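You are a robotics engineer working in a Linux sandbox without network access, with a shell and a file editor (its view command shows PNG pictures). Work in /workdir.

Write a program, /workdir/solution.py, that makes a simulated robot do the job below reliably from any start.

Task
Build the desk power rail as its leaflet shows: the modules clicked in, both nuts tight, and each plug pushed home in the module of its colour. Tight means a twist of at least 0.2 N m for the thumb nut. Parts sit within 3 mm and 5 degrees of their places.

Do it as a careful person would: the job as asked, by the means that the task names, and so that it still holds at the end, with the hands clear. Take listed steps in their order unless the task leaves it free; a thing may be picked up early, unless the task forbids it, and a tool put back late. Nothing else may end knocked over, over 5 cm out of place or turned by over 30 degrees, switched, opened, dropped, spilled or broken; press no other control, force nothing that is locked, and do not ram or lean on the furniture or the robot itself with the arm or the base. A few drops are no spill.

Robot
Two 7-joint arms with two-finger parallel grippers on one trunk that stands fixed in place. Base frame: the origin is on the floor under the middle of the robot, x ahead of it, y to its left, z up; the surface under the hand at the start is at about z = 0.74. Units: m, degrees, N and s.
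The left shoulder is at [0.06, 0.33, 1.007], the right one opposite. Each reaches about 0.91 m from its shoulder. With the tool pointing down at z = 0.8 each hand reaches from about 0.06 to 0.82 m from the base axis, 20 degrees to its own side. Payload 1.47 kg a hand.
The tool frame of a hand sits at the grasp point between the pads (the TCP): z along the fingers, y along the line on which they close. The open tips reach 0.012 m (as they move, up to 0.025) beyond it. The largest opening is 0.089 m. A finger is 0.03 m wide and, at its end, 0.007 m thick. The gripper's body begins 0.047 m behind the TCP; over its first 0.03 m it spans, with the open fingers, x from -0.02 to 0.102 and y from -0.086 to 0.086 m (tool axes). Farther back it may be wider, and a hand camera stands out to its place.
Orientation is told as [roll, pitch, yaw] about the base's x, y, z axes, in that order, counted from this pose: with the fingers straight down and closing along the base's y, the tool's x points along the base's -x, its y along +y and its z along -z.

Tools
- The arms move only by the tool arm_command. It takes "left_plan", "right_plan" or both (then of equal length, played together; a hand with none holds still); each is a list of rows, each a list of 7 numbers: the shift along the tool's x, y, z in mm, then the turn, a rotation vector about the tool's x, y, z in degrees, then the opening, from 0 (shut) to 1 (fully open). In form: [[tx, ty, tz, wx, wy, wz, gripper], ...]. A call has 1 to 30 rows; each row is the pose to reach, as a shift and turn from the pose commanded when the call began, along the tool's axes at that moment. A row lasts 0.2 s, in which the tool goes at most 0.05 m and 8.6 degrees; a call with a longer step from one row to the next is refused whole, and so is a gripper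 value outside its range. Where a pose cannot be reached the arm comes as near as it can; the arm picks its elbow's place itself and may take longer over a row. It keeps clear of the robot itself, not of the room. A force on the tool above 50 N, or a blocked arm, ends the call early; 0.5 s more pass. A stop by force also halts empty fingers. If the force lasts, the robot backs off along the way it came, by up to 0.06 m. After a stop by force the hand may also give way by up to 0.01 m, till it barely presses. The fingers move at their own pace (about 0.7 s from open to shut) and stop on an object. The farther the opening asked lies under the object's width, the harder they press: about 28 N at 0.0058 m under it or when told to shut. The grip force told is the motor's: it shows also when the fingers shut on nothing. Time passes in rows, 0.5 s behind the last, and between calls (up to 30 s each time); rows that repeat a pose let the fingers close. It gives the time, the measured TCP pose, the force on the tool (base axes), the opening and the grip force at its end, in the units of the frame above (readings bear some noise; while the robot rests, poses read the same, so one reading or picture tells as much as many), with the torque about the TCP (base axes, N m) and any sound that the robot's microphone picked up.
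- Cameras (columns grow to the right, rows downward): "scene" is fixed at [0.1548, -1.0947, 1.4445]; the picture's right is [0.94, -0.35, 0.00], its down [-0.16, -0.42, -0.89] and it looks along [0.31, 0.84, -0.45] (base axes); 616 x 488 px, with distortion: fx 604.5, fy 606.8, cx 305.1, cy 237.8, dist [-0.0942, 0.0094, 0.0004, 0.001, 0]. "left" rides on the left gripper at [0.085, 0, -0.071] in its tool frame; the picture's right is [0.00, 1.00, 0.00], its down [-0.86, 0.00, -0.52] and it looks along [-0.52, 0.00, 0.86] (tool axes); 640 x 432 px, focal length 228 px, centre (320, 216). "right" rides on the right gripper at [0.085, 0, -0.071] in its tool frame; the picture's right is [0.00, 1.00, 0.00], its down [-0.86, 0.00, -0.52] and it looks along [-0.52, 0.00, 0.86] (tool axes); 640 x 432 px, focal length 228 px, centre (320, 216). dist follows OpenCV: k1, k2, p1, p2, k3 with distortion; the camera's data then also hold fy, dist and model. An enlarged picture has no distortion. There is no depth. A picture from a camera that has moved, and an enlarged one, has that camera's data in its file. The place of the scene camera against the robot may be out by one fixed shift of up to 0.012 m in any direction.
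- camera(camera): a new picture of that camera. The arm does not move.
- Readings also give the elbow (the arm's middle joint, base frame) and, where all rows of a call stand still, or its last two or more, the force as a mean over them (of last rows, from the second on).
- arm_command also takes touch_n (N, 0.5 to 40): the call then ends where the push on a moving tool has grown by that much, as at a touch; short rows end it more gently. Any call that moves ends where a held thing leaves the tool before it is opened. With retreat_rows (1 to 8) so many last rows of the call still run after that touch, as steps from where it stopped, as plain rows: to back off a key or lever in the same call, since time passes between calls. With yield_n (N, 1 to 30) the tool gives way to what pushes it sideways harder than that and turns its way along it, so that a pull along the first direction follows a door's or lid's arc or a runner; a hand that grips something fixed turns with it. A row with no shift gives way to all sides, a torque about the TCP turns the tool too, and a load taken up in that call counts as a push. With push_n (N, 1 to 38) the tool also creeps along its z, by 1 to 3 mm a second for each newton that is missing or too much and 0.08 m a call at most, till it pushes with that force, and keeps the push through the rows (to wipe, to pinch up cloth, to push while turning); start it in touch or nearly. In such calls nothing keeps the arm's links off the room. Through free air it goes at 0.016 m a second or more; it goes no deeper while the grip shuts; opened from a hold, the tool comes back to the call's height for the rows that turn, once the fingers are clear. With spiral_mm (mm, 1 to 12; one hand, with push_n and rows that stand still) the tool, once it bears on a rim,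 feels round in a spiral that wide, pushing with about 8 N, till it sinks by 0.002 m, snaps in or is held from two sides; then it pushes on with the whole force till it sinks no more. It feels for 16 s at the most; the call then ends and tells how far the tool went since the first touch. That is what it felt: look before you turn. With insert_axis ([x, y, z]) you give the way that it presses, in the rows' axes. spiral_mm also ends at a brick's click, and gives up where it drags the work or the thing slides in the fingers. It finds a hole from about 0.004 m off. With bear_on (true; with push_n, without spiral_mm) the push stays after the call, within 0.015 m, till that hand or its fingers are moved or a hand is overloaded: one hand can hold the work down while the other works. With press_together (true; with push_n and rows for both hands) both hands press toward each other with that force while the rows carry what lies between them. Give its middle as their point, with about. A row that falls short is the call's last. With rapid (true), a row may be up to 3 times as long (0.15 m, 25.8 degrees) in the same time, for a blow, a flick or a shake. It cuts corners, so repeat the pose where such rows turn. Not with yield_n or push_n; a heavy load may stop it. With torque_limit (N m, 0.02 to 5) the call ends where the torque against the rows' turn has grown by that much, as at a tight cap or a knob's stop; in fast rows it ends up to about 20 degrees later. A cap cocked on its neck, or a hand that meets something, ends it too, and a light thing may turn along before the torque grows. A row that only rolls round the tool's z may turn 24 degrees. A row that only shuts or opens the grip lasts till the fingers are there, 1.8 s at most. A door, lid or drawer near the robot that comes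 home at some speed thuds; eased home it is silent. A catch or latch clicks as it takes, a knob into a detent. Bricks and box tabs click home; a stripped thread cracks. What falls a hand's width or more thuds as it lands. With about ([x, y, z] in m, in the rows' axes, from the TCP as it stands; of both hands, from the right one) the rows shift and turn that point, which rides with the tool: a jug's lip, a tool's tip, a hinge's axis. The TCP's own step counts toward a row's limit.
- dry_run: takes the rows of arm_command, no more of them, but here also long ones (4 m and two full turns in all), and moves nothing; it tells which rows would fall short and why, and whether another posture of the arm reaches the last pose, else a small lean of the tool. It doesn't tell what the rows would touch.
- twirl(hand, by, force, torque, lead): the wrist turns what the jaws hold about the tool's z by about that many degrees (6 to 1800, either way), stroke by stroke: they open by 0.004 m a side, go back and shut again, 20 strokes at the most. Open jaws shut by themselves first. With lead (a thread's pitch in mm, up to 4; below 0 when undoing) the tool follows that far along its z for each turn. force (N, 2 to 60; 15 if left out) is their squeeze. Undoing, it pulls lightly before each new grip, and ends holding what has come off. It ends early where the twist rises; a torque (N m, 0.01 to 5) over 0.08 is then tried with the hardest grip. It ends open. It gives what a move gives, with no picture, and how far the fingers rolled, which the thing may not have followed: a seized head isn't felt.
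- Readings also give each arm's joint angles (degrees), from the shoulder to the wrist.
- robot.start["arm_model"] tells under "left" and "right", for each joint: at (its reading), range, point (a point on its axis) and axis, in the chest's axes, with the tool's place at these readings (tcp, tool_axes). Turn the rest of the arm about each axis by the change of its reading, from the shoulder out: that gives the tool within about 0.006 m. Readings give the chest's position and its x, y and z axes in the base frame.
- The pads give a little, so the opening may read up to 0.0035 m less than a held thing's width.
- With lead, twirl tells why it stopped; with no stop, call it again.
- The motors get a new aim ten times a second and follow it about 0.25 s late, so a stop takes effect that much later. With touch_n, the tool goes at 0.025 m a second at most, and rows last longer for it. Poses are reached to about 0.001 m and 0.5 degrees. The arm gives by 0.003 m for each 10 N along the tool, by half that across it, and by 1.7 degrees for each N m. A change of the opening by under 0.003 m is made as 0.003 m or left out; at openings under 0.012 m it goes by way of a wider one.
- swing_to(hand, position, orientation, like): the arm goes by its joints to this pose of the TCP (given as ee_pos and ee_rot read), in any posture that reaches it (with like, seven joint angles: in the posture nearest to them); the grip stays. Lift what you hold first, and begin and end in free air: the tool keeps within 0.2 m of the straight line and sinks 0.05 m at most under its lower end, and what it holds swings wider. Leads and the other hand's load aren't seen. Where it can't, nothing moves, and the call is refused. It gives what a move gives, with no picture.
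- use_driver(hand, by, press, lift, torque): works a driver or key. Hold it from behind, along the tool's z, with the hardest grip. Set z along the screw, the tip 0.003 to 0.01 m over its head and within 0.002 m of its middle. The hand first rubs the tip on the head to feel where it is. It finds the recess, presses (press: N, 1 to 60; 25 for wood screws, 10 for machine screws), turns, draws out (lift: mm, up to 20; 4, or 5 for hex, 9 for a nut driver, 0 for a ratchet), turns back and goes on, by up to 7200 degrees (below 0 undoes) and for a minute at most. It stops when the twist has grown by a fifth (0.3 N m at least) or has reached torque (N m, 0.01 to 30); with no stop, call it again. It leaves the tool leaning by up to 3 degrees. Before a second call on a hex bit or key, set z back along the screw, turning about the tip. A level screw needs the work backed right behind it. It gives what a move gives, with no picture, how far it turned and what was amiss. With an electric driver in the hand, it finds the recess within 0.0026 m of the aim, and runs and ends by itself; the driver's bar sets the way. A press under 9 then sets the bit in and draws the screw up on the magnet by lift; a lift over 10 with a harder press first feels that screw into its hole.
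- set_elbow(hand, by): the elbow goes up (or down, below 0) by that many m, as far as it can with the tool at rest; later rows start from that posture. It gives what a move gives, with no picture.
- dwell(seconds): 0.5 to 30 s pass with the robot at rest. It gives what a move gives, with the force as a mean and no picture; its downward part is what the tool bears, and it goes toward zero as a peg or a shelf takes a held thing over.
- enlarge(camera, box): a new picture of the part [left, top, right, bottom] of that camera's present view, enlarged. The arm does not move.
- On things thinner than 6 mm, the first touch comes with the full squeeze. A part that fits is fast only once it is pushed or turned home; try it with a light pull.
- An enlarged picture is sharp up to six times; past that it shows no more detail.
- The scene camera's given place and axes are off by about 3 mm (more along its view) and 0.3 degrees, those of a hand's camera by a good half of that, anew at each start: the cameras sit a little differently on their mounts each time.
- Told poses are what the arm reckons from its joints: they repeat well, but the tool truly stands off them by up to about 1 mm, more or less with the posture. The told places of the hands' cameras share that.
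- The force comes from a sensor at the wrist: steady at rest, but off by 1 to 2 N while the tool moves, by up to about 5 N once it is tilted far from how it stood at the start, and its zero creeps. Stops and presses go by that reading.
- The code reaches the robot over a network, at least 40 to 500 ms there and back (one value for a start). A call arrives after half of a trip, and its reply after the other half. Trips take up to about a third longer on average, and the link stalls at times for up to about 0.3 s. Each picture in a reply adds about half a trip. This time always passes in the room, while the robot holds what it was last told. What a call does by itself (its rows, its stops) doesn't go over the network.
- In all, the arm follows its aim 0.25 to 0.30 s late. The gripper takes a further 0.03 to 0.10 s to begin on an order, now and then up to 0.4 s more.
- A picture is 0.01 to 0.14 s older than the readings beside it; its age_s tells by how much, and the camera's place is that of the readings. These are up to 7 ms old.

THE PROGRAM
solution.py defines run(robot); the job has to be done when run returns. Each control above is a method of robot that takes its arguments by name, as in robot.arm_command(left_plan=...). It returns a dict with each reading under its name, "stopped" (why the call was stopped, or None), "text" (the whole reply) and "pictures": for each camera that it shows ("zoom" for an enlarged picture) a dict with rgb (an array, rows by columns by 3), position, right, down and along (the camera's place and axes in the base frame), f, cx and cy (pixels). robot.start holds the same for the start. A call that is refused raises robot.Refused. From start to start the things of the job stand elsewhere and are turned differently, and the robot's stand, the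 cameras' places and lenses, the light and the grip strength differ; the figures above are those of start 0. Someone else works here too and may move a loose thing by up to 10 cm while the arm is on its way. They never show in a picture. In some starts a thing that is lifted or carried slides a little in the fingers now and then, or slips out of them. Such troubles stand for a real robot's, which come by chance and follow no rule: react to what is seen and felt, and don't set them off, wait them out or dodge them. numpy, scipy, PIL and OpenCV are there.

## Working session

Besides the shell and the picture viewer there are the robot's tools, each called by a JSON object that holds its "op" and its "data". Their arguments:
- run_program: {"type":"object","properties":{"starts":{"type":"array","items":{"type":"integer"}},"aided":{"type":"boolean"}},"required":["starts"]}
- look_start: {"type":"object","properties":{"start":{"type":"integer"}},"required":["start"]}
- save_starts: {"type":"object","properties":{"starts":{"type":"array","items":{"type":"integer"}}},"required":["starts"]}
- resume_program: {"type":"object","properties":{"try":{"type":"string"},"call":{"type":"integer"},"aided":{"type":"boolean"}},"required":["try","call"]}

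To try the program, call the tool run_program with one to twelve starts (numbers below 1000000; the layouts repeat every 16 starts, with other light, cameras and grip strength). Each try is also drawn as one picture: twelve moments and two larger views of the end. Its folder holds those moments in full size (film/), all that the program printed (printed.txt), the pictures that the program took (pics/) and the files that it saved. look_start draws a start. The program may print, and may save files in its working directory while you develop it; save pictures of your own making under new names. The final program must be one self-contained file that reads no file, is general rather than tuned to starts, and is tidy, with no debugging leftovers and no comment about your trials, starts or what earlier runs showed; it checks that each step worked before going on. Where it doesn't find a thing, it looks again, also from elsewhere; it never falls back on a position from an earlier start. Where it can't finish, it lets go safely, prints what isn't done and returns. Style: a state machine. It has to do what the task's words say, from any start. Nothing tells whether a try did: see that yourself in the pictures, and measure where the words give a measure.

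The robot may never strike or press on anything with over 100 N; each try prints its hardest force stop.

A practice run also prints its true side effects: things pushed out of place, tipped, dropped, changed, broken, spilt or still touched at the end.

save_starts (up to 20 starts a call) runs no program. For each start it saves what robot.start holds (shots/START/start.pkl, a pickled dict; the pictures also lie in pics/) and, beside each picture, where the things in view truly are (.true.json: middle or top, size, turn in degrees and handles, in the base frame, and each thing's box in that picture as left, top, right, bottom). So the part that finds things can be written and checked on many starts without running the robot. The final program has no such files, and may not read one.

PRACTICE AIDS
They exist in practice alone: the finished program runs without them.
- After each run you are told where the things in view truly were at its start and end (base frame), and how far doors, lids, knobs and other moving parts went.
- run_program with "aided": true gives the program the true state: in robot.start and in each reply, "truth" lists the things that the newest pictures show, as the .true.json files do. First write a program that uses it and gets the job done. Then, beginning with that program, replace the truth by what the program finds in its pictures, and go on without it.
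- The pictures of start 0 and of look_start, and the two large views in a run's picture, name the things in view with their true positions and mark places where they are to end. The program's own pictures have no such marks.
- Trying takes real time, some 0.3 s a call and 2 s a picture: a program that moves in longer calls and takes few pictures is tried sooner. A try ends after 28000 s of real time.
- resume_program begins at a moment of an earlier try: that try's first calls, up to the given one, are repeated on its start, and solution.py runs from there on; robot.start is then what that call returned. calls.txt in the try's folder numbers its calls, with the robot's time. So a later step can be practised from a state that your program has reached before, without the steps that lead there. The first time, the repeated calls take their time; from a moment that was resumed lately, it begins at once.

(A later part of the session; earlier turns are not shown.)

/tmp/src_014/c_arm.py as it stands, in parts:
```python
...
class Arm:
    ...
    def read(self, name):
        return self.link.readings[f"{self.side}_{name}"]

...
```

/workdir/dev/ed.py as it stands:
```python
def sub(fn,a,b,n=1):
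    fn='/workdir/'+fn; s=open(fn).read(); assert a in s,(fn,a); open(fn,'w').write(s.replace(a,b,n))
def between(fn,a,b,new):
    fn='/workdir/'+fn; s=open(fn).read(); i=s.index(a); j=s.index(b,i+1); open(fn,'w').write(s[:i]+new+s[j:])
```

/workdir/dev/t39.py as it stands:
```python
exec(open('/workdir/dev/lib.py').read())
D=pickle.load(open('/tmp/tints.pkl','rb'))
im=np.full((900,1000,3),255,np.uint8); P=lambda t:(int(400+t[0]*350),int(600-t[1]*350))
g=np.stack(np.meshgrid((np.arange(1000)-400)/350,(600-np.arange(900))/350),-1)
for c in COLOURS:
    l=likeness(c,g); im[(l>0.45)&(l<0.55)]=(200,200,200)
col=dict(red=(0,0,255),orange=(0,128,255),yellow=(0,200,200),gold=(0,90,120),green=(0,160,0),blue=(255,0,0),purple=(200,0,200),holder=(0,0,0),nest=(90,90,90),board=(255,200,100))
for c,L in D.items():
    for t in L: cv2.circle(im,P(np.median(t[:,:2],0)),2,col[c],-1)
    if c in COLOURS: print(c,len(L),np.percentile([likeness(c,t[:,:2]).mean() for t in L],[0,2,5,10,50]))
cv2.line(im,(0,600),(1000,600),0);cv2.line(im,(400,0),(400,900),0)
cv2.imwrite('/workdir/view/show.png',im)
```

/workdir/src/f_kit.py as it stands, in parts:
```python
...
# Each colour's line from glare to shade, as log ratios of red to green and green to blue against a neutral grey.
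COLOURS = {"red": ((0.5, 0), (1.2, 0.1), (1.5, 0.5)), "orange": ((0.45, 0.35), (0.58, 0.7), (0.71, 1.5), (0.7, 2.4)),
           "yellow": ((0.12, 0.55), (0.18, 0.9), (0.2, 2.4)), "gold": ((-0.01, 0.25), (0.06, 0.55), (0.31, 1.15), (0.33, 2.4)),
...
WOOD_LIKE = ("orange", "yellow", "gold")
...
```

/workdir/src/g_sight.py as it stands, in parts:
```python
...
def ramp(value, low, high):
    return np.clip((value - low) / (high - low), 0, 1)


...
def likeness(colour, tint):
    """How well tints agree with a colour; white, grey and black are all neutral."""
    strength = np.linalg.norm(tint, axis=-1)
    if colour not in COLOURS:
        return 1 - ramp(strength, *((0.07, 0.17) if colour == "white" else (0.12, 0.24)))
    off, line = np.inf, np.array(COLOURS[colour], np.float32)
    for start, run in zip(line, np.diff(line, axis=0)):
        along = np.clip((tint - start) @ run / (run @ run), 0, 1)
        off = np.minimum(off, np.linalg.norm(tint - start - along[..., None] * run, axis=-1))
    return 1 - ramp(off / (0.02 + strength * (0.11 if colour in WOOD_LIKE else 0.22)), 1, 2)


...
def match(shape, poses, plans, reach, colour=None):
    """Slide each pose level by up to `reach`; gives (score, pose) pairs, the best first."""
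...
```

View /workdir/view/show.png

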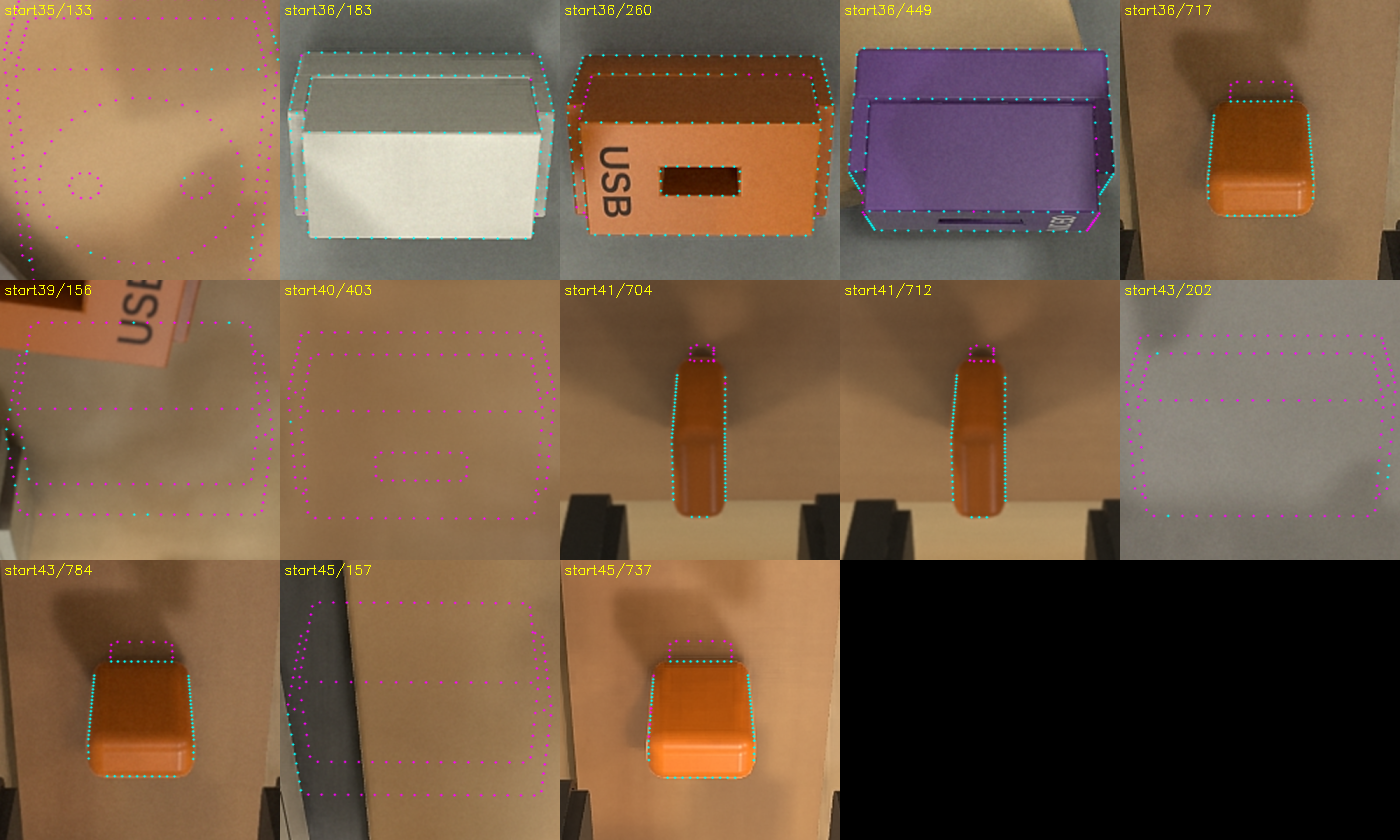

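```bash
cd /workdir; export OMP_NUM_THREADS=1 OPENBLAS_NUM_THREADS=1; cat > /tmp/e.py <<'E'
exec(open('/workdir/dev/ed.py').read())
sub('src/f_kit.py','((0.45, 0.35), (0.58, 0.7)','((0.47, 0.34), (0.59, 0.7)')
sub('src/g_sight.py','ramp(off / (0.02 + strength * (0.11 if colour in WOOD_LIKE else 0.22)), 1, 2)','ramp(off / (0.01 + 0.1 * strength), *((1, 2) if colour in WOOD_LIKE else (2.2, 4.4)))')
E
python3 /tmp/e.py; python3 dev/t39.py; cat > dev/t42.py <<'E'
import re,glob,numpy as np,sys
np.set_printoptions(precision=3,suppress=True)
R=[]
for d in sorted(glob.glob('/workdir/runs/%s*/'%sys.argv[1])):
    prev=None; st=''
    for l in open(d+'log.txt'):
        if re.match(r'[A-Z_]+ ',l): st=l.split()[0]; prev=None
        m=re.match(r'\s+#(\d+) t\d+ (\w) (\w+) (\{.*?\})? ?\[\s*([-\d.]+)\s+([-\d.]+)\s+([-\d.]+)\s*\].*F \[(.*?)\] gap',l)
        if not m: continue
        o=m[4] or ''; p=np.array([float(m[i]) for i in (5,6,7)]); F=np.array(eval(m[8]))
        push='push_n' in o and 'spiral' not in o and "'push_n': 2}" not in o
        if push and prev is not None and 'stopped' not in l:
            r=p[:2]-[60,330*(1 if m[2]=='l' else -1)]; dist=np.linalg.norm(r); r/=dist; t=np.array([-r[1],r[0]])*(1 if m[2]=='l' else -1)
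            give=(p-prev[0])[:2]-0.2*prev[1][:2]; dF=F-prev[1]
            R.append([give@r,give@t,dF[:2]@r,dF[:2]@t,dF[2],dist,st=='PRESS',F[:2]@r,F[:2]@t,F[2]])
        prev=(p,F) if push else None
R=np.array(R); print(len(R))
for lo,hi in ((450,520),(520,600),(600,800),(0,900)):
    k=(R[:,5]>lo)&(R[:,5]<hi); A=R[k,2:5]
    C=np.linalg.lstsq(A,R[k,:2],rcond=None)[0]; print(lo,k.sum(),'radial',C[:,0],'tang',C[:,1],'res',(A@C-R[k,:2]).std(0),'side/Fz',np.median(R[k,7:9]/R[k,9:],0),'sd',R[k,7:9].std(0))
E
python3 dev/t42.py 014
```

```text
red 134 [0.8625 0.8807 0.8897 0.9036 0.9415]
orange 148 [0.0464 0.2639 0.5818 0.7132 0.9958]
yellow 106 [0.2158 0.5782 0.7    0.7979 0.9891]
blue 174 [0.5715 0.6717 0.7294 0.8011 0.9782]
green 92 [0.6    0.6567 0.706  0.7495 0.975 ]
purple 168 [0.6372 0.6964 0.7354 0.8196 0.9832]
gold 104 [0.0106 0.097  0.2633 0.4649 0.934 ]
413
450 79 radial [0.385 0.039 0.246] tang [-0.002  0.183 -0.011] res [0.378 0.334] side/Fz [-0.357 -0.01 ] sd [1.496 0.954]
520 224 radial [ 0.327 -0.014  0.239] tang [ 0.     0.407 -0.019] res [0.399 0.375] side/Fz [-0.354  0.001] sd [1.825 1.337]
600 110 radial [ 0.403 -0.084  0.277] tang [-0.076  0.237 -0.025] res [0.414 0.288] side/Fz [-0.39  -0.006] sd [1.862 0.921]
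0 413 radial [ 0.353 -0.02   0.248] tang [-0.024  0.338 -0.019] res [0.407 0.359] side/Fz [-0.365 -0.003] sd [1.778 1.173]
```

```bash
cd /workdir; cat dev/t32.py; python3 dev/t32.py 014 press | cut -c1-330
```

```text
import sys,glob,re
# back-outs and presses
for d in sorted(glob.glob('/workdir/runs/%s*/'%sys.argv[1])):
    L=open(d+'log.txt').read().split('\n'); B=[]
    for l in L:
        m=re.match(r'([A-Z_]+) (.*?)\s+call (\d+)',l)
        if m: B.append([m[1],m[2],int(m[3]),[]])
        elif B: B[-1][3].append(l)
    def sr(b): return [re.sub(' +',' ',l.split('r[')[0][13:]) for l in b[3] if 'sight_rail' in l][-1:]
    def calls(b):
        o=[]
        for l in b[3]:
            m=re.match(r'\s+#(\d+) t\d+ \w (\w+) (\{.*?\})? ?\[\s*([-\d.]+)\s+([-\d.]+)\s+([-\d.]+)\s*\] (\[.*?\]) F (\[.*?\])',l)
            if m: o.append('%s(%s %s %s)%s'%((re.search(r"_n': ([\d.]+)",m[3] or '') or [0,'-'])[1],m[4],m[5],m[6],'*' if 'snap' in l else ''))
        return ' '.join(o)
    for i,b in enumerate(B[:-2]):
        if b[0]=='INSERT' and B[i+1][0]=='ALIGN' and 'module' in b[1]:
            print(d[-8:-1],b[1],b[2],'before',sr(B[i-1]),'after',sr(B[i+1])); print('    ',calls(b)); print('    ',calls(B[i+2]))
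        if b[0]=='PRESS' and 'press' in sys.argv:
            print(d[-8:-1],'PRESS',b[1],b[2],[l.strip() for l in B[i-1][3] if 'offset_from' in l],[l.strip() for l in B[i+1][3] if 'offset_from' in l]); print('    ',calls(b))
start35 blank module 252 before ['0.63 off [0.4 0.3 0.3] '] after ['0.66 off [0.7 0.9 0.4] ']
     5(530.7 20.8 804.7) 8(531.4 19.5 801.2) 15(531.4 19.4 801.2) 22(531.4 19.4 801.2) 2(531.5 19.3 801.2) -(531.8 19.8 847.2)
     5(530.4 21.2 805.) 8(531.1 20.5 803.7) 15(531.1 20.4 803.5) 22(531.2 20. 800.2)* 2(531.2 20.1 800.2) -(530.9 20.3 799.1) -(530.7 20.7 843.7)
start36 usb module 275 before ['0.61 off [ 1.3 -2.4 0.9] '] after ['0.07 off [-0.4 -0.4 -0. ] ']
     5(531. -103.1 801.3) 8(531.1 -103.1 801.2) 15(531.1 -103.1 801.2) 22(531.1 -102.9 801.1) 2(530.6 -102.7 800.8)* -(531.2 -102.9 848.7)
     -(530.4 -98.4 847.2) -(530.4 -98.3 892.5) -(530.4 -98.7 937.6)
start38 PRESS video stick 797 ['offset_from_seat [-0.9 -0.1  2.8] r[-0.2  4.7  0.1]'] ['offset_from_seat [-0.6  0.2  0. ] r[-0.1  0.3  0.3]']
     -(531.9 -239.5 873.9) 4(531.6 -238.8 855.9) 10(532.2 -238.3 855.6) 22(532.7 -236.4 855.3) 28(532.1 -235.8 854.8) 2(532.5 -236.2 854.9) -(532.5 -236. 899.1)
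start40 PRESS video module 459 ['offset_from_seat [1.  0.  4.3] r[0.2 0.3 0. ]'] []
     -(531.1 -35.3 833.6) 4(531. -34.7 819.3) 10(531.1 -34.2 819.2) 22(531.4 -34.3 819.) 28(531.3 -34.1 819.) 33(530.7 -34.9 815.3)*
start41 PRESS first white socket module 93 ['offset_from_seat [1.6 0.2 1.8] r[ 0.8 -0.5 -0.1]'] ['offset_from_seat [1.4 0.4 0.9] r[ 0.8 -1.1 -0. ]']
     -(530.2 55.6 830.4) 4(531. 56.2 817.6) 10(530.9 55.8 817.4) 22(531.2 52.6 816.5) 28(531.2 52.6 816.4) 2(531.5 53. 817.1) -(531.2 53.1 862.1)
start41 second white socket module 121 before ['0.62 off [1. 0.3 0.5] '] after ['0.61 off [1.5 1.3 0.8] ']
     5(530.4 13.7 804.7) 8(531.8 12.4 801.6) 15(531.8 12.5 801.3) 22(531.9 12.5 800.3) 2(531.8 11.7 800.4) -(531.6 12.2 846.1)
     5(531.8 14.1 807.) 8(531.8 13.9 804.9) 15(531.6 13.2 803.2) 22(531.5 13.3 799.7)* 2(531.5 13.3 799.7) -(531.5 13.2 798.6) -(531.6 13.2 843.8)
start41 phone module 327 before ['0.41 off [ 1.7 -1.9 1.1] '] after ['0.63 off [1.7 1.3 1.2] ']
     5(532.4 -127.6 802.7) 8(532.5 -127.6 802.6) 15(532.6 -127.6 802.6) 22(532.6 -127.6 802.6) 2(532.7 -127.8 802.6) -(532.4 -127.9 847.8)
     5(531.9 -123.7 806.5) 8(531.9 -124.1 806.2) 15(532. -124.5 803.6) 22(532.3 -124.5 802.)* 2(532.2 -124.6 802.) -(532. -124.8 800.7) -(532.3 -123.9 846.5)
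start41 PRESS red charger 683 ['offset_from_seat [-0.2  1.1  3.6] r[ 0.3 -0.1  0.1]'] ['offset_from_seat [-0.3  1.2 -0.2] r[ 0.5 -0.2 -0.1]']
     -(531.2 -37. 866.1) 4(531.4 -36.2 852.) 10(531.3 -35.4 851.7) 22(531.5 -34.1 851.8) 28(531.5 -33.6 851.6) 33(531.2 -33.6 851.5) 38(531.3 -35.4 847.5)* 2(531.3 -35.5 847.9) -(531.1 -35.2 892.4)
start41 PRESS video stick 808 ['offset_from_seat [-0.6  0.8  2.8] r[-0.5  3.5 -0.2]'] ['offset_from_seat [-0.2  1.  -0.4] r[-0.3 -0.2  0.1]']
     -(532.3 -188.6 872.7) 4(531.9 -188.2 854.9) 10(532.7 -187.1 854.9) 22(532.8 -185.8 854.2) 28(532.4 -185.5 853.9) 2(532.4 -185.3 854.1) -(532. -185.6 898.5)
start42 PRESS network module 463 ['offset_from_seat [0.5 0.4 4.1] r[ 1.   0.2 -0.4]'] ['offset_from_seat [0.  0.6 0.5] r[ 1.3  0.3 -0.3]']
     -(581.6 -88.9 834.3) 4(582.1 -88.5 819.3) 10(582.2 -88.2 819.2) 22(582.3 -88. 819.1) 28(582.2 -88. 819.1) 33(582.6 -88.2 815.2)* 2(582.8 -88. 815.3) -(582.8 -87.8 860.8)
start43 red socket module 157 before ['0.78 off [0.7 0.5 0.5] '] after ['0.76 off [0.5 0.8 0.6] ']
     5(530.2 67.1 805.5) 8(530.9 66. 800.7) 15(531. 66. 800.6) 22(531.3 66.4 800.) 2(531.3 66. 800.2) -(531.4 66.8 846.7)
     5(530.4 67.4 805.7) 8(530.5 67.3 804.5) 15(530.7 67.3 803.6) 22(530.4 67. 799.4)* 2(530.4 67. 799.4) -(529.6 67.3 798.3) -(529.5 67.1 843.9)
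start43 audio module 489 before ['0.69 off [1. 0.7 0.8] '] after ['0.66 off [0.5 0.6 0.6] ']
     5(530. -70.2 806.3) 8(531. -71.8 802.) 15(530.9 -71.9 801.8) 22(531.1 -71.8 801.8) 2(530.9 -71.9 802.) -(530.3 -71.8 847.1)
     5(530.7 -70. 808.6) 8(530.5 -70.2 807.9) 15(530.8 -70.6 804.9) 22(530.9 -70.5 800.4)* 2(530.8 -70.5 800.4) -(530.8 -70.2 800.3) -(530.1 -71.2 845.6)
start44 second white socket module 203 before ['0.68 off [ 0.4 -2.1 0.2] '] after ['0.44 off [-0.6 -1.3 0.1] ']
     5(530.5 61.1 802.) 8(530.6 61. 802.) 15(530.7 61.1 802.) 22(530.8 61.1 801.9) 2(530.8 61.1 801.9) -(530.5 60.7 849.3)
     5(530.4 63.2 807.2) 8(531.2 62.7 806.9) 15(531.5 62.7 806.7) 22(531.6 63. 805.9) 28(531.5 62.9 805.8) 33(531.4 62.8 805.5) 38(531.4 62.5 802.8) 2(531.7 62.2 802.9) -(531.7 62.2 802.8) -(531.5 62.1 848.)
start44 PRESS second white socket module 229 ['offset_from_seat [ 0.3 -0.7  6.3] r[-0.1 -1.9  0.5]'] ['offset_from_seat [0.8 1.1 6.4] r[ 0.1 -2.   0. ]']
     -(529.6 61.1 836.9) 4(530.2 61.2 822.3) 10(529.8 58.9 821.7) 22(529.6 56.5 821.8) 28(529.6 56.6 821.4) 33(529.6 56.4 821.3) 38(530. 56.1 821.2) 38(529.9 56.6 821.2) 2(530.1 56.6 822.8) -(529.8 57. 867.1)
start44 PRESS second white socket module 244 ['offset_from_seat [0.8 1.1 6.4] r[ 0.1 -2.   0. ]'] ['offset_from_seat [2.  0.9 6.1] r[ 0.2 -2.1 -0. ]']
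     -(531.6 60.6 837.1) 4(531. 60.7 822.8) 10(531.6 57.5 821.5) 22(531.9 55.7 821.7) 28(531.9 55.6 821.6) 33(531.9 55.4 821.5) 38(531.8 55.2 821.4) 38(531.8 55.7 821.4) 2(532.3 55. 822.8) -(531.9 55. 867.2)
start44 PRESS second white socket module 287 ['offset_from_seat [-1.1  0.6  5.7] r[ 0.5 -0.5 -0.1]'] ['offset_from_seat [-1.1  0.7  5.7] r[ 0.5 -0.5 -0.2]']
     -(530.6 61.8 836.8) 4(530.6 61.6 821.7) 10(530.9 60.8 821.6) 22(530.8 58.9 820.7) 28(530.7 58. 821.3) 2(530.2 57.6 821.6) -(530.7 57.9 866.6)
start44 PRESS second white socket module 299 ['offset_from_seat [-1.1  0.7  5.7] r[ 0.5 -0.5 -0.2]'] ['offset_from_seat [-1.3  0.7  5.9] r[ 0.4 -0.4 -0.2]']
     -(531.2 61.2 836.1) 4(530.6 61.9 821.8) 10(530.8 60.8 821.4) 22(531. 59.5 821.7) 28(530.8 58.8 821.4) 2(530.6 58.8 821.6) -(530.9 58.7 866.4)
start44 PRESS red socket module 342 ['offset_from_seat [2.2 0.3 4.4] r[ 0.3 -2.  -0.1]'] ['offset_from_seat [-0.4 -0.3  9.1] r[ 0.6  2.8 -0.1]']
     -(531.5 13. 834.7) 4(531.3 13. 821.5) 10(531.4 10.2 820.5) 22(531.4 7.1 820.6) 28(531.4 7. 820.5) 33(531.4 6.8 820.4) 38(531.3 6.9 820.3) 38(531.2 7.2 820.4) 2(531.5 5.8 821.3) -(531.2 4.4 866.)
start44 PRESS red socket module 357 ['offset_from_seat [-0.4 -0.3  9.1] r[ 0.6  2.8 -0.1]'] ['offset_from_seat [-0.2 -0.6 11.3] r[ 0.3  0.3 -0.2]']
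     -(530.6 14.3 839.8) 4(530.2 14.6 821.4) 10(530.5 11.3 820.7) 22(530.7 9.5 821.) 28(530.7 8.7 820.6) 33(530.7 8.6 820.5) 38(530.6 8.8 820.4) 38(530.6 9.1 820.4) 2(530.9 8.6 821.5) -(530.9 8.3 865.8)
start44 red socket module 387 before ['0.47 off [0.9 1.8 0.3] '] after ['0.46 off [1.1 1.7 0.3] ']
     5(531.7 14.7 813.7) 8(531.6 14.6 812.) 2(531.4 14.6 812.) -(531.5 14.7 848.3)
     5(531.4 14.6 813.6) 8(531.4 14.2 811.8) 2(531.3 14.2 811.9) -(531.5 14.6 848.7)
start44 red socket module 396 before ['0.46 off [1.1 1.7 0.3] '] after ['0.43 off [1. 1.5 0.2] ']
     5(531.4 14.6 813.6) 8(531.4 14.2 811.8) 2(531.3 14.2 811.9) -(531.5 14.6 848.7)
     5(531.7 13.7 804.6)* 8(531.8 13.6 804.6) 15(531.7 13.6 804.5) 22(531.6 13.6 804.4) 2(531.6 13.6 804.3) -(531.4 13.8 803.1) -(531.9 13.5 848.9)
start45 blank module 218 before ['0.68 off [ 0.6 -1.1 0.9] '] after ['0.66 off [ 0.8 -1.5 0.9] ']
     5(529.8 -80.7 802.7) 8(531.1 -82.4 800.2) 15(531.2 -82.5 800.2) 22(531.2 -82.5 800.2) 2(531.2 -82.6 799.9) -(531.1 -82.9 846.5)
     5(530.8 -80.2 806.) 8(530.6 -80.2 804.1) 15(530.7 -80.9 802.6) 22(530.8 -80.9 798.2)* 2(530.8 -80.9 798.2) -(530.6 -80.9 797.3) -(530.4 -81.4 842.1)
start45 PRESS audio module 460 ['offset_from_seat [-0.1  0.  -1.2] r[0.1 3.7 0. ]'] ['offset_from_seat [1.3 0.  0.1] r[ 0.1 -2.4 -0.1]']
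     -(529.4 -163.9 827.6) 4(529.2 -163.6 816.2) 10(529.5 -163.1 816.) 22(529.6 -162.3 814.8)* 28(529.8 -162.5 814.7) 2(529.9 -162.5 814.9) -(529.8 -162.9 859.1)
start46 first white socket module 134 before ['0.78 off [ 0.5 -0.3 0.2] '] after ['0.78 off [1. 0.4 0.3] ']
     5(529.9 103.7 812.7) 8(531.2 102.4 808.3) 15(531.3 102.4 808.2) 22(531.3 102.5 808.2) 2(531.3 102.1 808.4) -(531.4 102.8 854.)
     5(530.3 105.6 812.4) 8(531.2 105.2 811.1) 15(531. 105.1 810.8) 22(530.9 105. 806.4)* 2(531. 105. 806.4) -(531. 105. 806.3) -(531.4 105.4 849.9)
start46 second white socket module 172 before ['0.74 off [0.8 0.3 0.3] '] after ['0.44 off [1.2 0.5 0.4] ']
     5(530. 59.4 804.6) 8(531.3 58.3 800.8) 15(531.3 58.4 800.7) 22(531.2 58.9 799.8) 2(531.3 58.6 800.) -(531.5 59.3 845.6)
     5(530.7 60.9 809.2) 8(531.4 60.4 804.2) 15(531.4 60.5 804.) 22(531.5 60.4 804.) 28(531. 60.4 803.7)* 2(531. 60.4 803.8) -(530.7 60.8 801.9) -(530.9 60.6 846.8)
start46 PRESS second white socket module 196 ['offset_from_seat [-0.3 -0.3  4.9] r[ 0.5 -1.   0.2]'] ['offset_from_seat [-0.5 -0.5  5. ] r[ 0.1 -0.9  0.1]']
     -(529.5 61.7 834.7) 4(530.2 61.5 821.7) 10(530.1 61. 821.5) 22(530.3 58.9 821.6) 28(530.3 58.8 821.7) 2(530.4 58.7 822.) -(531. 58.7 866.9)
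start46 PRESS second white socket module 208 ['offset_from_seat [-0.5 -0.5  5. ] r[ 0.1 -0.9  0.1]'] ['offset_from_seat [-0.2  0.4  4.5] r[-0.2 -0.9 -0.1]']
     -(530.1 61.8 834.6) 4(530.6 61.6 821.8) 10(530.6 61.1 821.6) 22(531.2 59.3 820.4) 28(531.1 59.1 820.8) 2(531.1 58.8 821.6) -(531.1 58.2 866.8)
start46 PRESS red socket module 252 ['offset_from_seat [1.3 0.7 4.2] r[ 0.5 -1.6 -0.2]'] ['offset_from_seat [3.8 0.9 3.1] r[ 0.2 -4.9 -0.2]']
     -(531.7 14.5 834.) 4(531.5 14.9 821.7) 10(531.6 12.2 821.) 22(531.8 9.8 820.9) 28(531.8 9.6 820.8) 33(531.7 9.8 820.8) 38(531.7 9.8 820.7) 38(531.7 10.1 820.7) 2(532.2 11.1 821.5) -(531.5 10.4 866.6)
start47 red socket module 167 before ['0.72 off [-0.2 0. -0.5] '] after ['0.73 off [-0.2 -0.1 -0.8] ']
     5(529.8 64.3 807.1) 8(530.5 63.1 802.6) 15(530.6 63.1 802.5) 22(530.6 63.4 802.1) 2(530.6 63.2 802.) -(530.4 63.3 849.)
     5(530.3 64.5 810.2) 8(530.1 63.9 808.5) 15(530.2 63.5 801.8)* 22(530.3 63.6 801.5) 2(530.3 63.4 801.5) -(530.3 63.4 801.5) -(530.9 63.5 846.6)
```

```bash
cd /workdir && wc -l src/*.py && cat src/a_geom.py src/b_kin.py src/c_arm.py
```

```text
    91 src/a_geom.py
    66 src/b_kin.py
   256 src/c_arm.py
   147 src/d_shape.py
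   106 src/e_fit.py
   147 src/f_kit.py
   324 src/g_sight.py
   241 src/h_bench.py
   259 src/i_plan.py
   470 src/j_job.py
  2107 total
import collections
import contextlib
import enum
import functools
import itertools
import operator

import cv2
import numpy as np
from scipy.optimize import linear_sum_assignment
from scipy.spatial.transform import Rotation

MM = 0.001
X, Y, Z = np.eye(3)
HANDS = ("left", "right")
FINGERS_DOWN = np.diag([-1.0, 1.0, -1.0])
HALF_TURN = np.diag([-1.0, -1.0, 1.0, 1.0])
first = operator.itemgetter(0)


# ---------------------------------------------------------------- geometry

def unit(v):
    v = np.asarray(v, float)
    return v / np.linalg.norm(v, axis=-1, keepdims=True)


def turn(axis, degrees):
    return Rotation.from_rotvec(unit(axis) * degrees, degrees=True).as_matrix()


def rotvec(R):
    """Rotation vector in degrees."""
    return Rotation.from_matrix(R).as_rotvec(degrees=True)


def angle(a, b):
    """Angle between two directions in degrees."""
    return np.degrees(np.arccos(np.clip(unit(a) @ unit(b), -1, 1)))


def align(a, b):
    """The least rotation that takes direction a to direction b."""
    axis = np.cross(a, b)
    if np.linalg.norm(axis) < 1e-9:
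        return np.eye(3) if np.dot(a, b) > 0 else turn(np.cross(a, [0.6, 0.8, 0.01]), 180)
    return turn(axis, angle(a, b))


def pose(p=(0, 0, 0), R=np.eye(3)):
    T = np.eye(4)
    T[:3, :3], T[:3, 3] = R, p
    return T


def inverse(T):
    return pose(-T[:3, :3].T @ T[:3, 3], T[:3, :3].T)


def apply(T, points):
    return np.asarray(points) @ T[:3, :3].T + T[:3, 3]


def shifted(T, by):
    return pose(T[:3, 3] + by, T[:3, :3])


def apart(A, B):
    """Distance and angle between two poses."""
    return (np.linalg.norm(A[:3, 3] - B[:3, 3]),
            np.linalg.norm(rotvec(A[:3, :3].T @ B[:3, :3])))


def blend(A, B, share):
    """The pose that lies this share of the way from A to B."""
    R = Rotation.from_rotvec(share * rotvec(B[:3, :3] @ A[:3, :3].T), degrees=True).as_matrix()
    return pose(A[:3, 3] + share * (B - A)[:3, 3], R @ A[:3, :3])


def heading(T):
    return np.degrees(np.arctan2(T[1, 0], T[0, 0]))


def hand_down(yaw, lean=0.0):
    """Fingers down, leaning by `lean` so that the camera's side rises."""
    return turn(Z, yaw) @ FINGERS_DOWN @ turn(Y, lean)


def way_out(tool):
    """The direction nearest to straight up in which the fingers slide off a part."""
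    return unit(Z - tool[2, 1] * tool[:3, 1])


# -------------------------------------------------------------- kinematics

class Kinematics:
    """One arm's chain, solved for many poses at once (angles in radians)."""

    def __init__(self, model, chest):
        self.q0 = np.radians(model["at"])
        self.low, self.high = np.radians(model["range"]).T
        self.axes = unit(np.array(model["axis"]) @ chest[:3, :3].T)
        self.points = apply(chest, model["point"])
        self.tool = chest @ pose(model["tcp"], np.array(model["tool_axes"]).T)
        self.shoulder = self.points[0]

    def forward(self, q):
        """Tool rotations and places, and each joint's axis and point."""
        n = len(q)
        R, t = np.tile(np.eye(3), (n, 1, 1)), np.zeros((n, 3))
        axes, points = np.empty((n, 7, 3)), np.empty((n, 7, 3))
        for j, (a, p) in enumerate(zip(self.axes, self.points)):
            axes[:, j], points[:, j] = R @ a, R @ p + t
            K = np.cross(np.eye(3), a)
            d = (q[:, j] - self.q0[j])[:, None, None]
            R = R @ (np.eye(3) + np.sin(d) * K + (1 - np.cos(d)) * (K @ K))
            t = points[:, j] - R @ p
        return R @ self.tool[:3, :3], R @ self.tool[:3, 3] + t, axes, points

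    def converge(self, targets, q, rounds, settle=0.3):
        """Damped least squares that draws the elbow upward; gives joints and misses."""
        q = q.copy()
        for _ in range(rounds + 1):
            R, t, axes, points = self.forward(q)
            spin = Rotation.from_matrix(targets[:, :3, :3] @ R.transpose(0, 2, 1)).as_rotvec()
            miss = np.hstack([targets[:, :3, 3] - t, 0.2 * spin])
            J = np.concatenate([np.cross(axes, t[:, None] - points), 0.2 * axes], axis=2)
            size = np.linalg.norm(miss, axis=1)
            damping = (1e-5 + 0.05 * size ** 2)[:, None, None] * np.eye(6)
            pull = np.zeros_like(q)
            pull[:, 2] = -settle * q[:, 2]
            rest = miss - np.einsum("njk,nj->nk", J, pull)
            step = pull + (J @ np.linalg.solve(J.transpose(0, 2, 1) @ J + damping, rest[..., None]))[..., 0]
            step *= np.minimum(1, 0.5 / (np.abs(step).max(axis=1, keepdims=True) + 1e-9))
            q[:, :6] = np.clip(q + step, self.low, self.high)[:, :6]
            q[:, 6] += step[:, 6]
        return q, size

    def slack(self, q):
        """Least room left to a joint's end (degrees) or to the stretched or folded arm (mm)."""
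        ends = np.degrees(np.minimum(q - self.low, self.high - q)).min(axis=1)
        wrist = self.forward(q)[3][:, 4] - self.shoulder
        stretch, fold = 0.648 - np.linalg.norm(wrist, axis=1), np.hypot(*wrist[:, :2].T) - 0.17
        return np.minimum(ends, np.minimum(stretch, fold) / MM)

    def solve(self, targets):
        """An elbow-up posture for each target and its slack (negative: out of reach)."""
        targets = np.asarray(targets)
        wrist = targets[:, :3, 3] - 0.25 * targets[:, :3, 2] - self.shoulder
        q = np.tile(np.radians([0.0, 10, 0, 80, 0, 70, 0]), (len(targets), 1))
        q[:, 0] = np.arctan2(wrist[:, 1], wrist[:, 0]) * self.axes[0][2]
        R = self.forward(q)[0]
        twist = Rotation.from_matrix(R.transpose(0, 2, 1) @ targets[:, :3, :3]).as_quat()
        q[:, 6] += 2 * np.arctan2(twist[:, 2], twist[:, 3]) * np.sign(self.axes[6] @ self.tool[:3, 2])
        q, miss = self.converge(targets, q, 25)
        q[:, 6] = (q[:, 6] + np.pi) % (2 * np.pi) - np.pi
        return q, np.where(miss < 1 * MM, self.slack(q), -1.0)


# ---------------------------------------------------------- arms and cameras

FULL_GAP = 88.8 * MM
ROW_SHIFT, ROW_TURN = 40 * MM, 8.0
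GIVE_PER_NEWTON = 0.65 * MM
NOMINAL_MOUNT = pose([0.085, 0, -0.071], np.array([Y, -unit([0.8563, 0, 0.5165]), unit([-0.5165, 0, 0.8563])]).T)


class Setback(Exception):
    """A step did not work out; the state machine looks again and retries."""


class Dropped(Setback):
    """The part has left the fingers."""


class OutOfReach(Setback):
    """The arm fell short of a pose."""


class Picture:
    """A pinhole picture with the pose of its camera and of the hand that took it."""

    def __init__(self, shot, camera, tool, gap, balance=(0.0, 0.0)):
        self.rgb, self.balance = shot["rgb"], np.asarray(balance)
        self.f, self.centre = shot["f"], np.array([shot["cx"], shot["cy"]])
        self.camera, self.tool, self.gap, self.fingers = camera, tool, gap, finger_shape(gap)
        self.size = np.array(self.rgb.shape[1::-1])
        self.field = EdgeField(self)

    @property
    def eye(self):
        return self.camera[:3, 3]

    def project(self, points):
        local = (np.asarray(points) - self.eye) @ self.camera[:3, :3]
        return self.centre + self.f * local[..., :2] / np.maximum(local[..., 2:], 1e-3) - 0.5

    def rays(self, pixels):
        flat = (np.asarray(pixels) + 0.5 - self.centre) / self.f
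        return np.concatenate([flat, np.ones_like(flat[..., :1])], axis=-1) @ self.camera[:3, :3].T

    def at_height(self, pixels, z):
        rays = self.rays(pixels)
        return self.eye + rays * (z - self.eye[2]) / rays[..., 2:]


class Link:
    """The robot's calls, keeping the newest readings and whether a snap has been heard."""

    def __init__(self, robot):
        self.robot, self.readings, self.snapped = robot, robot.start, False

    def __call__(self, name, **arguments):
        try:
            reply = getattr(self.robot, name)(**arguments)
        except self.robot.Refused as refusal:
            raise Setback(f"{name} was refused: {refusal}") from refusal
        if "left_ee_pos" in reply:
            self.readings = reply
        self.snapped |= any(line.startswith("heard") and "snap" in line for line in reply["text"].splitlines())
        return reply


class Arm:
    """One arm with its gripper and camera."""

    def __init__(self, link, side):
        self.link, self.side = link, side
        self.sign = 1 if side == "left" else -1
        start = link.readings
        chest = pose(start["chest position"], np.array(start["chest axes"]).T)
        self.chain = Kinematics(start["arm_model"][side], chest)
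        self.aim, self.opening = self.tool, FULL_GAP
        self.holding, self.arrivals, self.zero = False, 0, np.zeros(3)
        self.home = pose([0.36, self.sign * 0.42, 1.0], hand_down(180))
        self.mount, self.told_mounts, self.balance = NOMINAL_MOUNT, [], np.zeros(2)

    def read(self, name):
        return self.link.readings[f"{self.side}_{name}"]

    @property
    def tool(self):
        R = Rotation.from_euler("xyz", self.read("ee_rot"), degrees=True).as_matrix()
        return pose(self.read("ee_pos"), R @ FINGERS_DOWN)

    @property
    def joints(self):
        return np.radians(self.read("joint angles"))

    @property
    def gap(self):
        return self.read("finger_gap")

    @property
    def force(self):
        return np.array(self.read("contact_force")) - self.zero

    @property
    def awry(self):
        """Whether the arm has drifted far from its elbow-up posture."""
        q, slack = self.chain.solve([self.aim])
        return slack[0] > 0 and np.degrees(np.abs(q[0] - self.joints))[[2, 4]].max() > 60

    def play(self, poses, **options):
        """Run through the poses, a row each; tells whether a touch or a search ended the call."""
        while poses:
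            start, local = self.aim, [inverse(self.aim) @ T for T in poses[:30]]
            wide = [i for i, T in enumerate(local) if i and np.linalg.norm(rotvec(T[:3, :3])) > 165]
            rows = [[*map(float, T[:3, 3] / MM), *map(float, rotvec(T[:3, :3])), float(self.opening / FULL_GAP)]
                    for T in local[:min(wide, default=30)]]
            reply = self.link("arm_command", **{f"{self.side}_plan": rows}, **options)
            self.aim, poses, stop = poses[len(rows) - 1], poses[len(rows):], reply["stopped"] or ""
            short = "out of reach" in reply["text"]
            if "on the row's line" in stop:
                way = unit((self.aim - start)[:3, 3])
                self.aim = shifted(self.aim, way * (way @ (self.tool - self.aim)[:3, 3]))
            elif stop or short:
                self.aim, self.arrivals = self.tool, 0
            if "left the tool" in stop and self.holding:
                raise Dropped("the part slipped from the fingers")
            if stop and not options and "left the tool" not in stop or "passed its limit" in stop:
                raise Setback(stop)
            if short:
                raise OutOfReach("a pose was out of reach")
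            if stop:
                return True
        return False

    def path(self, goal, start=None, step=ROW_SHIFT, wind=0):
        """Rows on a straight line that start and end gently; `wind` adds whole turns."""
        start = self.aim if start is None else start
        tilts = [align(-Z, T[:3, 2]) for T in (start, goal)]
        yaw = rotvec(tilts[1].T @ goal[:3, :3] @ start[:3, :3].T @ tilts[0])[2] + 360 * wind
        leans = [rotvec(t) for t in tilts]
        shift = goal[:3, 3] - start[:3, 3]
        way, sweep = np.linalg.norm(shift) + 1e-9, abs(yaw) + np.linalg.norm(leans[1] - leans[0]) + 1e-9
        length = max(way / step, sweep / ROW_TURN, 1e-6)
        ease = min(1.0, length * min(3 * MM / way, 1.5 / sweep))
        marks = [0.0]
        while marks[-1] < length - 1e-9:
            left = length - marks[-1]
            marks.append(marks[-1] + (left if left < 1.7 * ease and len(marks) > 1 else
                                      min(1.0, ease + 1.5 * marks[-1], max(ease, 0.55 * left), left)))
        poses = []
        for s in 1 - np.array(marks[-2::-1]) / length:
            lean = Rotation.from_rotvec(leans[0] + s * (leans[1] - leans[0]), degrees=True).as_matrix()
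            poses.append(pose(start[:3, 3] + s * shift, lean @ turn(Z, s * yaw) @ tilts[0].T @ start[:3, :3]))
        return poses

    def arrive(self, poses):
        """Play a path through free air; what the readings show of a drift of the aim is averaged in."""
        for _ in range(3):
            self.play(poses)
            shift, twist = apart(self.tool, poses[-1])
            astray = shift > 2 * MM or twist > 1.2
            self.arrivals = 1 if astray else self.arrivals + 1
            self.aim = blend(self.aim, self.tool, max(1 / self.arrivals, 0.15))
            if not astray:
                break
            poses = self.path(poses[-1])
        self.zero = self.zero + self.force

    def line(self, goal):
        self.arrive(self.path(goal))

    def withdraw(self, shift):
        """Move off by a shift, or by as much of it as is in reach."""
        with contextlib.suppress(OutOfReach):
            self.line(shifted(self.aim, shift))

    def feel(self, shift, force=4):
        """Shift the tool slowly until it touches something; tells whether it did."""
        return self.play(self.path(shifted(self.aim, shift), step=5 * MM), touch_n=force)

    def bear(self, aim, force, **search):
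        """Press straight down with this force, from an aim that may lie to the side."""
        self.play([aim] * 5, push_n=force, insert_axis=(self.aim[:3, :3].T @ -Z).tolist(), **search)
        depth = self.tool[2, 3] - self.force[2] * GIVE_PER_NEWTON
        self.aim, self.arrivals = pose([*self.aim[:2, 3], depth], self.aim[:3, :3]), 0

    def push(self, force):
        """Press down, easing off what presses sideways."""
        self.bear(shifted(self.aim, self.force * [1, 1, 0] * 0.2 * MM), force)

    def spiral(self, width):
        """Feel round for the way in, this far (mm) from the middle."""
        self.bear(self.aim, 10, spiral_mm=width)

    def unload(self):
        """Take back the arm's wind-up after a push."""
        self.bear(pose([*self.tool[:2, 3], self.aim[2, 3]], self.aim[:3, :3]), 2)

    def set_opening(self, gap):
        gap = float(np.clip(gap, 0, FULL_GAP))
        if abs(gap - self.opening) > 1 * MM:
            self.opening = gap
            self.play([self.aim])

    def follows(self, poses):
        """The least slack of the joints along these poses, from the present posture."""
        q, least = self.joints[None], []
        for T in poses[::-3][::-1]:
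            q, miss = self.chain.converge(T[None], q, 4, settle=0.02)
            least.append(self.chain.slack(q)[0] if miss[0] < 2 * MM else -90.0)
        return min(least[len(least) // 4:])

    def swing(self, goal):
        q, _ = self.chain.solve([goal])
        euler = Rotation.from_matrix(goal[:3, :3] @ FINGERS_DOWN).as_euler("xyz", degrees=True)
        reply = self.link("swing_to", hand=self.side, position=goal[:3, 3].tolist(),
                          orientation=euler.tolist(), like=np.degrees(q[0]).tolist())
        self.aim = self.tool if reply["stopped"] else goal

    def twirl(self, degrees, **options):
        """Turn a nut stroke by stroke; tells whether the twist rose to the torque asked for."""
        reply = self.link("twirl", hand=self.side, by=degrees, **options)
        self.aim, self.opening, self.arrivals = self.tool, self.gap, 0
        return "rose to the torque" in reply["text"]

    def wrap(self, shot):
        axes = np.array([shot["right"], shot["down"], shot["along"]]).T
        told = pose(shot["position"], Rotation.from_matrix(axes).as_matrix())
        self.told_mounts.append(inverse(self.tool) @ told)
        mounts = np.array(self.told_mounts)
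        mean = pose(mounts[:, :3, 3].mean(axis=0), Rotation.from_matrix(mounts[:, :3, :3]).mean().as_matrix())
        tool = told @ inverse(mean)
        return Picture(shot, tool @ self.mount, tool, self.gap, self.balance)

    def picture(self, pixel=(320, 216), zoom=1.0):
        """A picture, enlarged round a pixel of the full view."""
        if zoom <= 1:
            return self.wrap(self.link("camera", camera=self.side)["pictures"][self.side])
        half = np.array([320, 216]) / zoom
        middle = np.clip(pixel, half, np.array([640, 432]) - half)
        box = [*map(float, middle - half), *map(float, middle + half)]
        return self.wrap(self.link("enlarge", camera=self.side, box=box)["pictures"]["zoom"])

    def close_up(self, point, span):
        """A picture that shows about `span` metres from top to bottom round the point."""
        local = apply(inverse(self.tool @ self.mount), point)
        zoom = np.clip(432 * local[2] / (228 * span), 1.0, 6.0)
        return self.picture(np.array([320, 216]) + 228 * local[:2] / local[2], zoom)

    def calibrate(self):
        """Find how the camera sits on the hand, from the edges of the open finger tips."""
        pictures = [self.picture((column, 300), 4) for column in (210, 430)]
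        for picture in pictures:
            picture.camera = NOMINAL_MOUNT
        starts = [pose(NOMINAL_MOUNT[:3, 2] * k * MM) for k in (-3, 0, 3)]
        score, T = max((fit(FINGER_TIPS, T, pictures, WIDE + FINE, (5, 5, 5, 0.15, 0.15, 0.15))[::-1] for T in starts), key=first)
        if score > 0.3:
            self.mount = inverse(T) @ NOMINAL_MOUNT
        return score > 0.3
```

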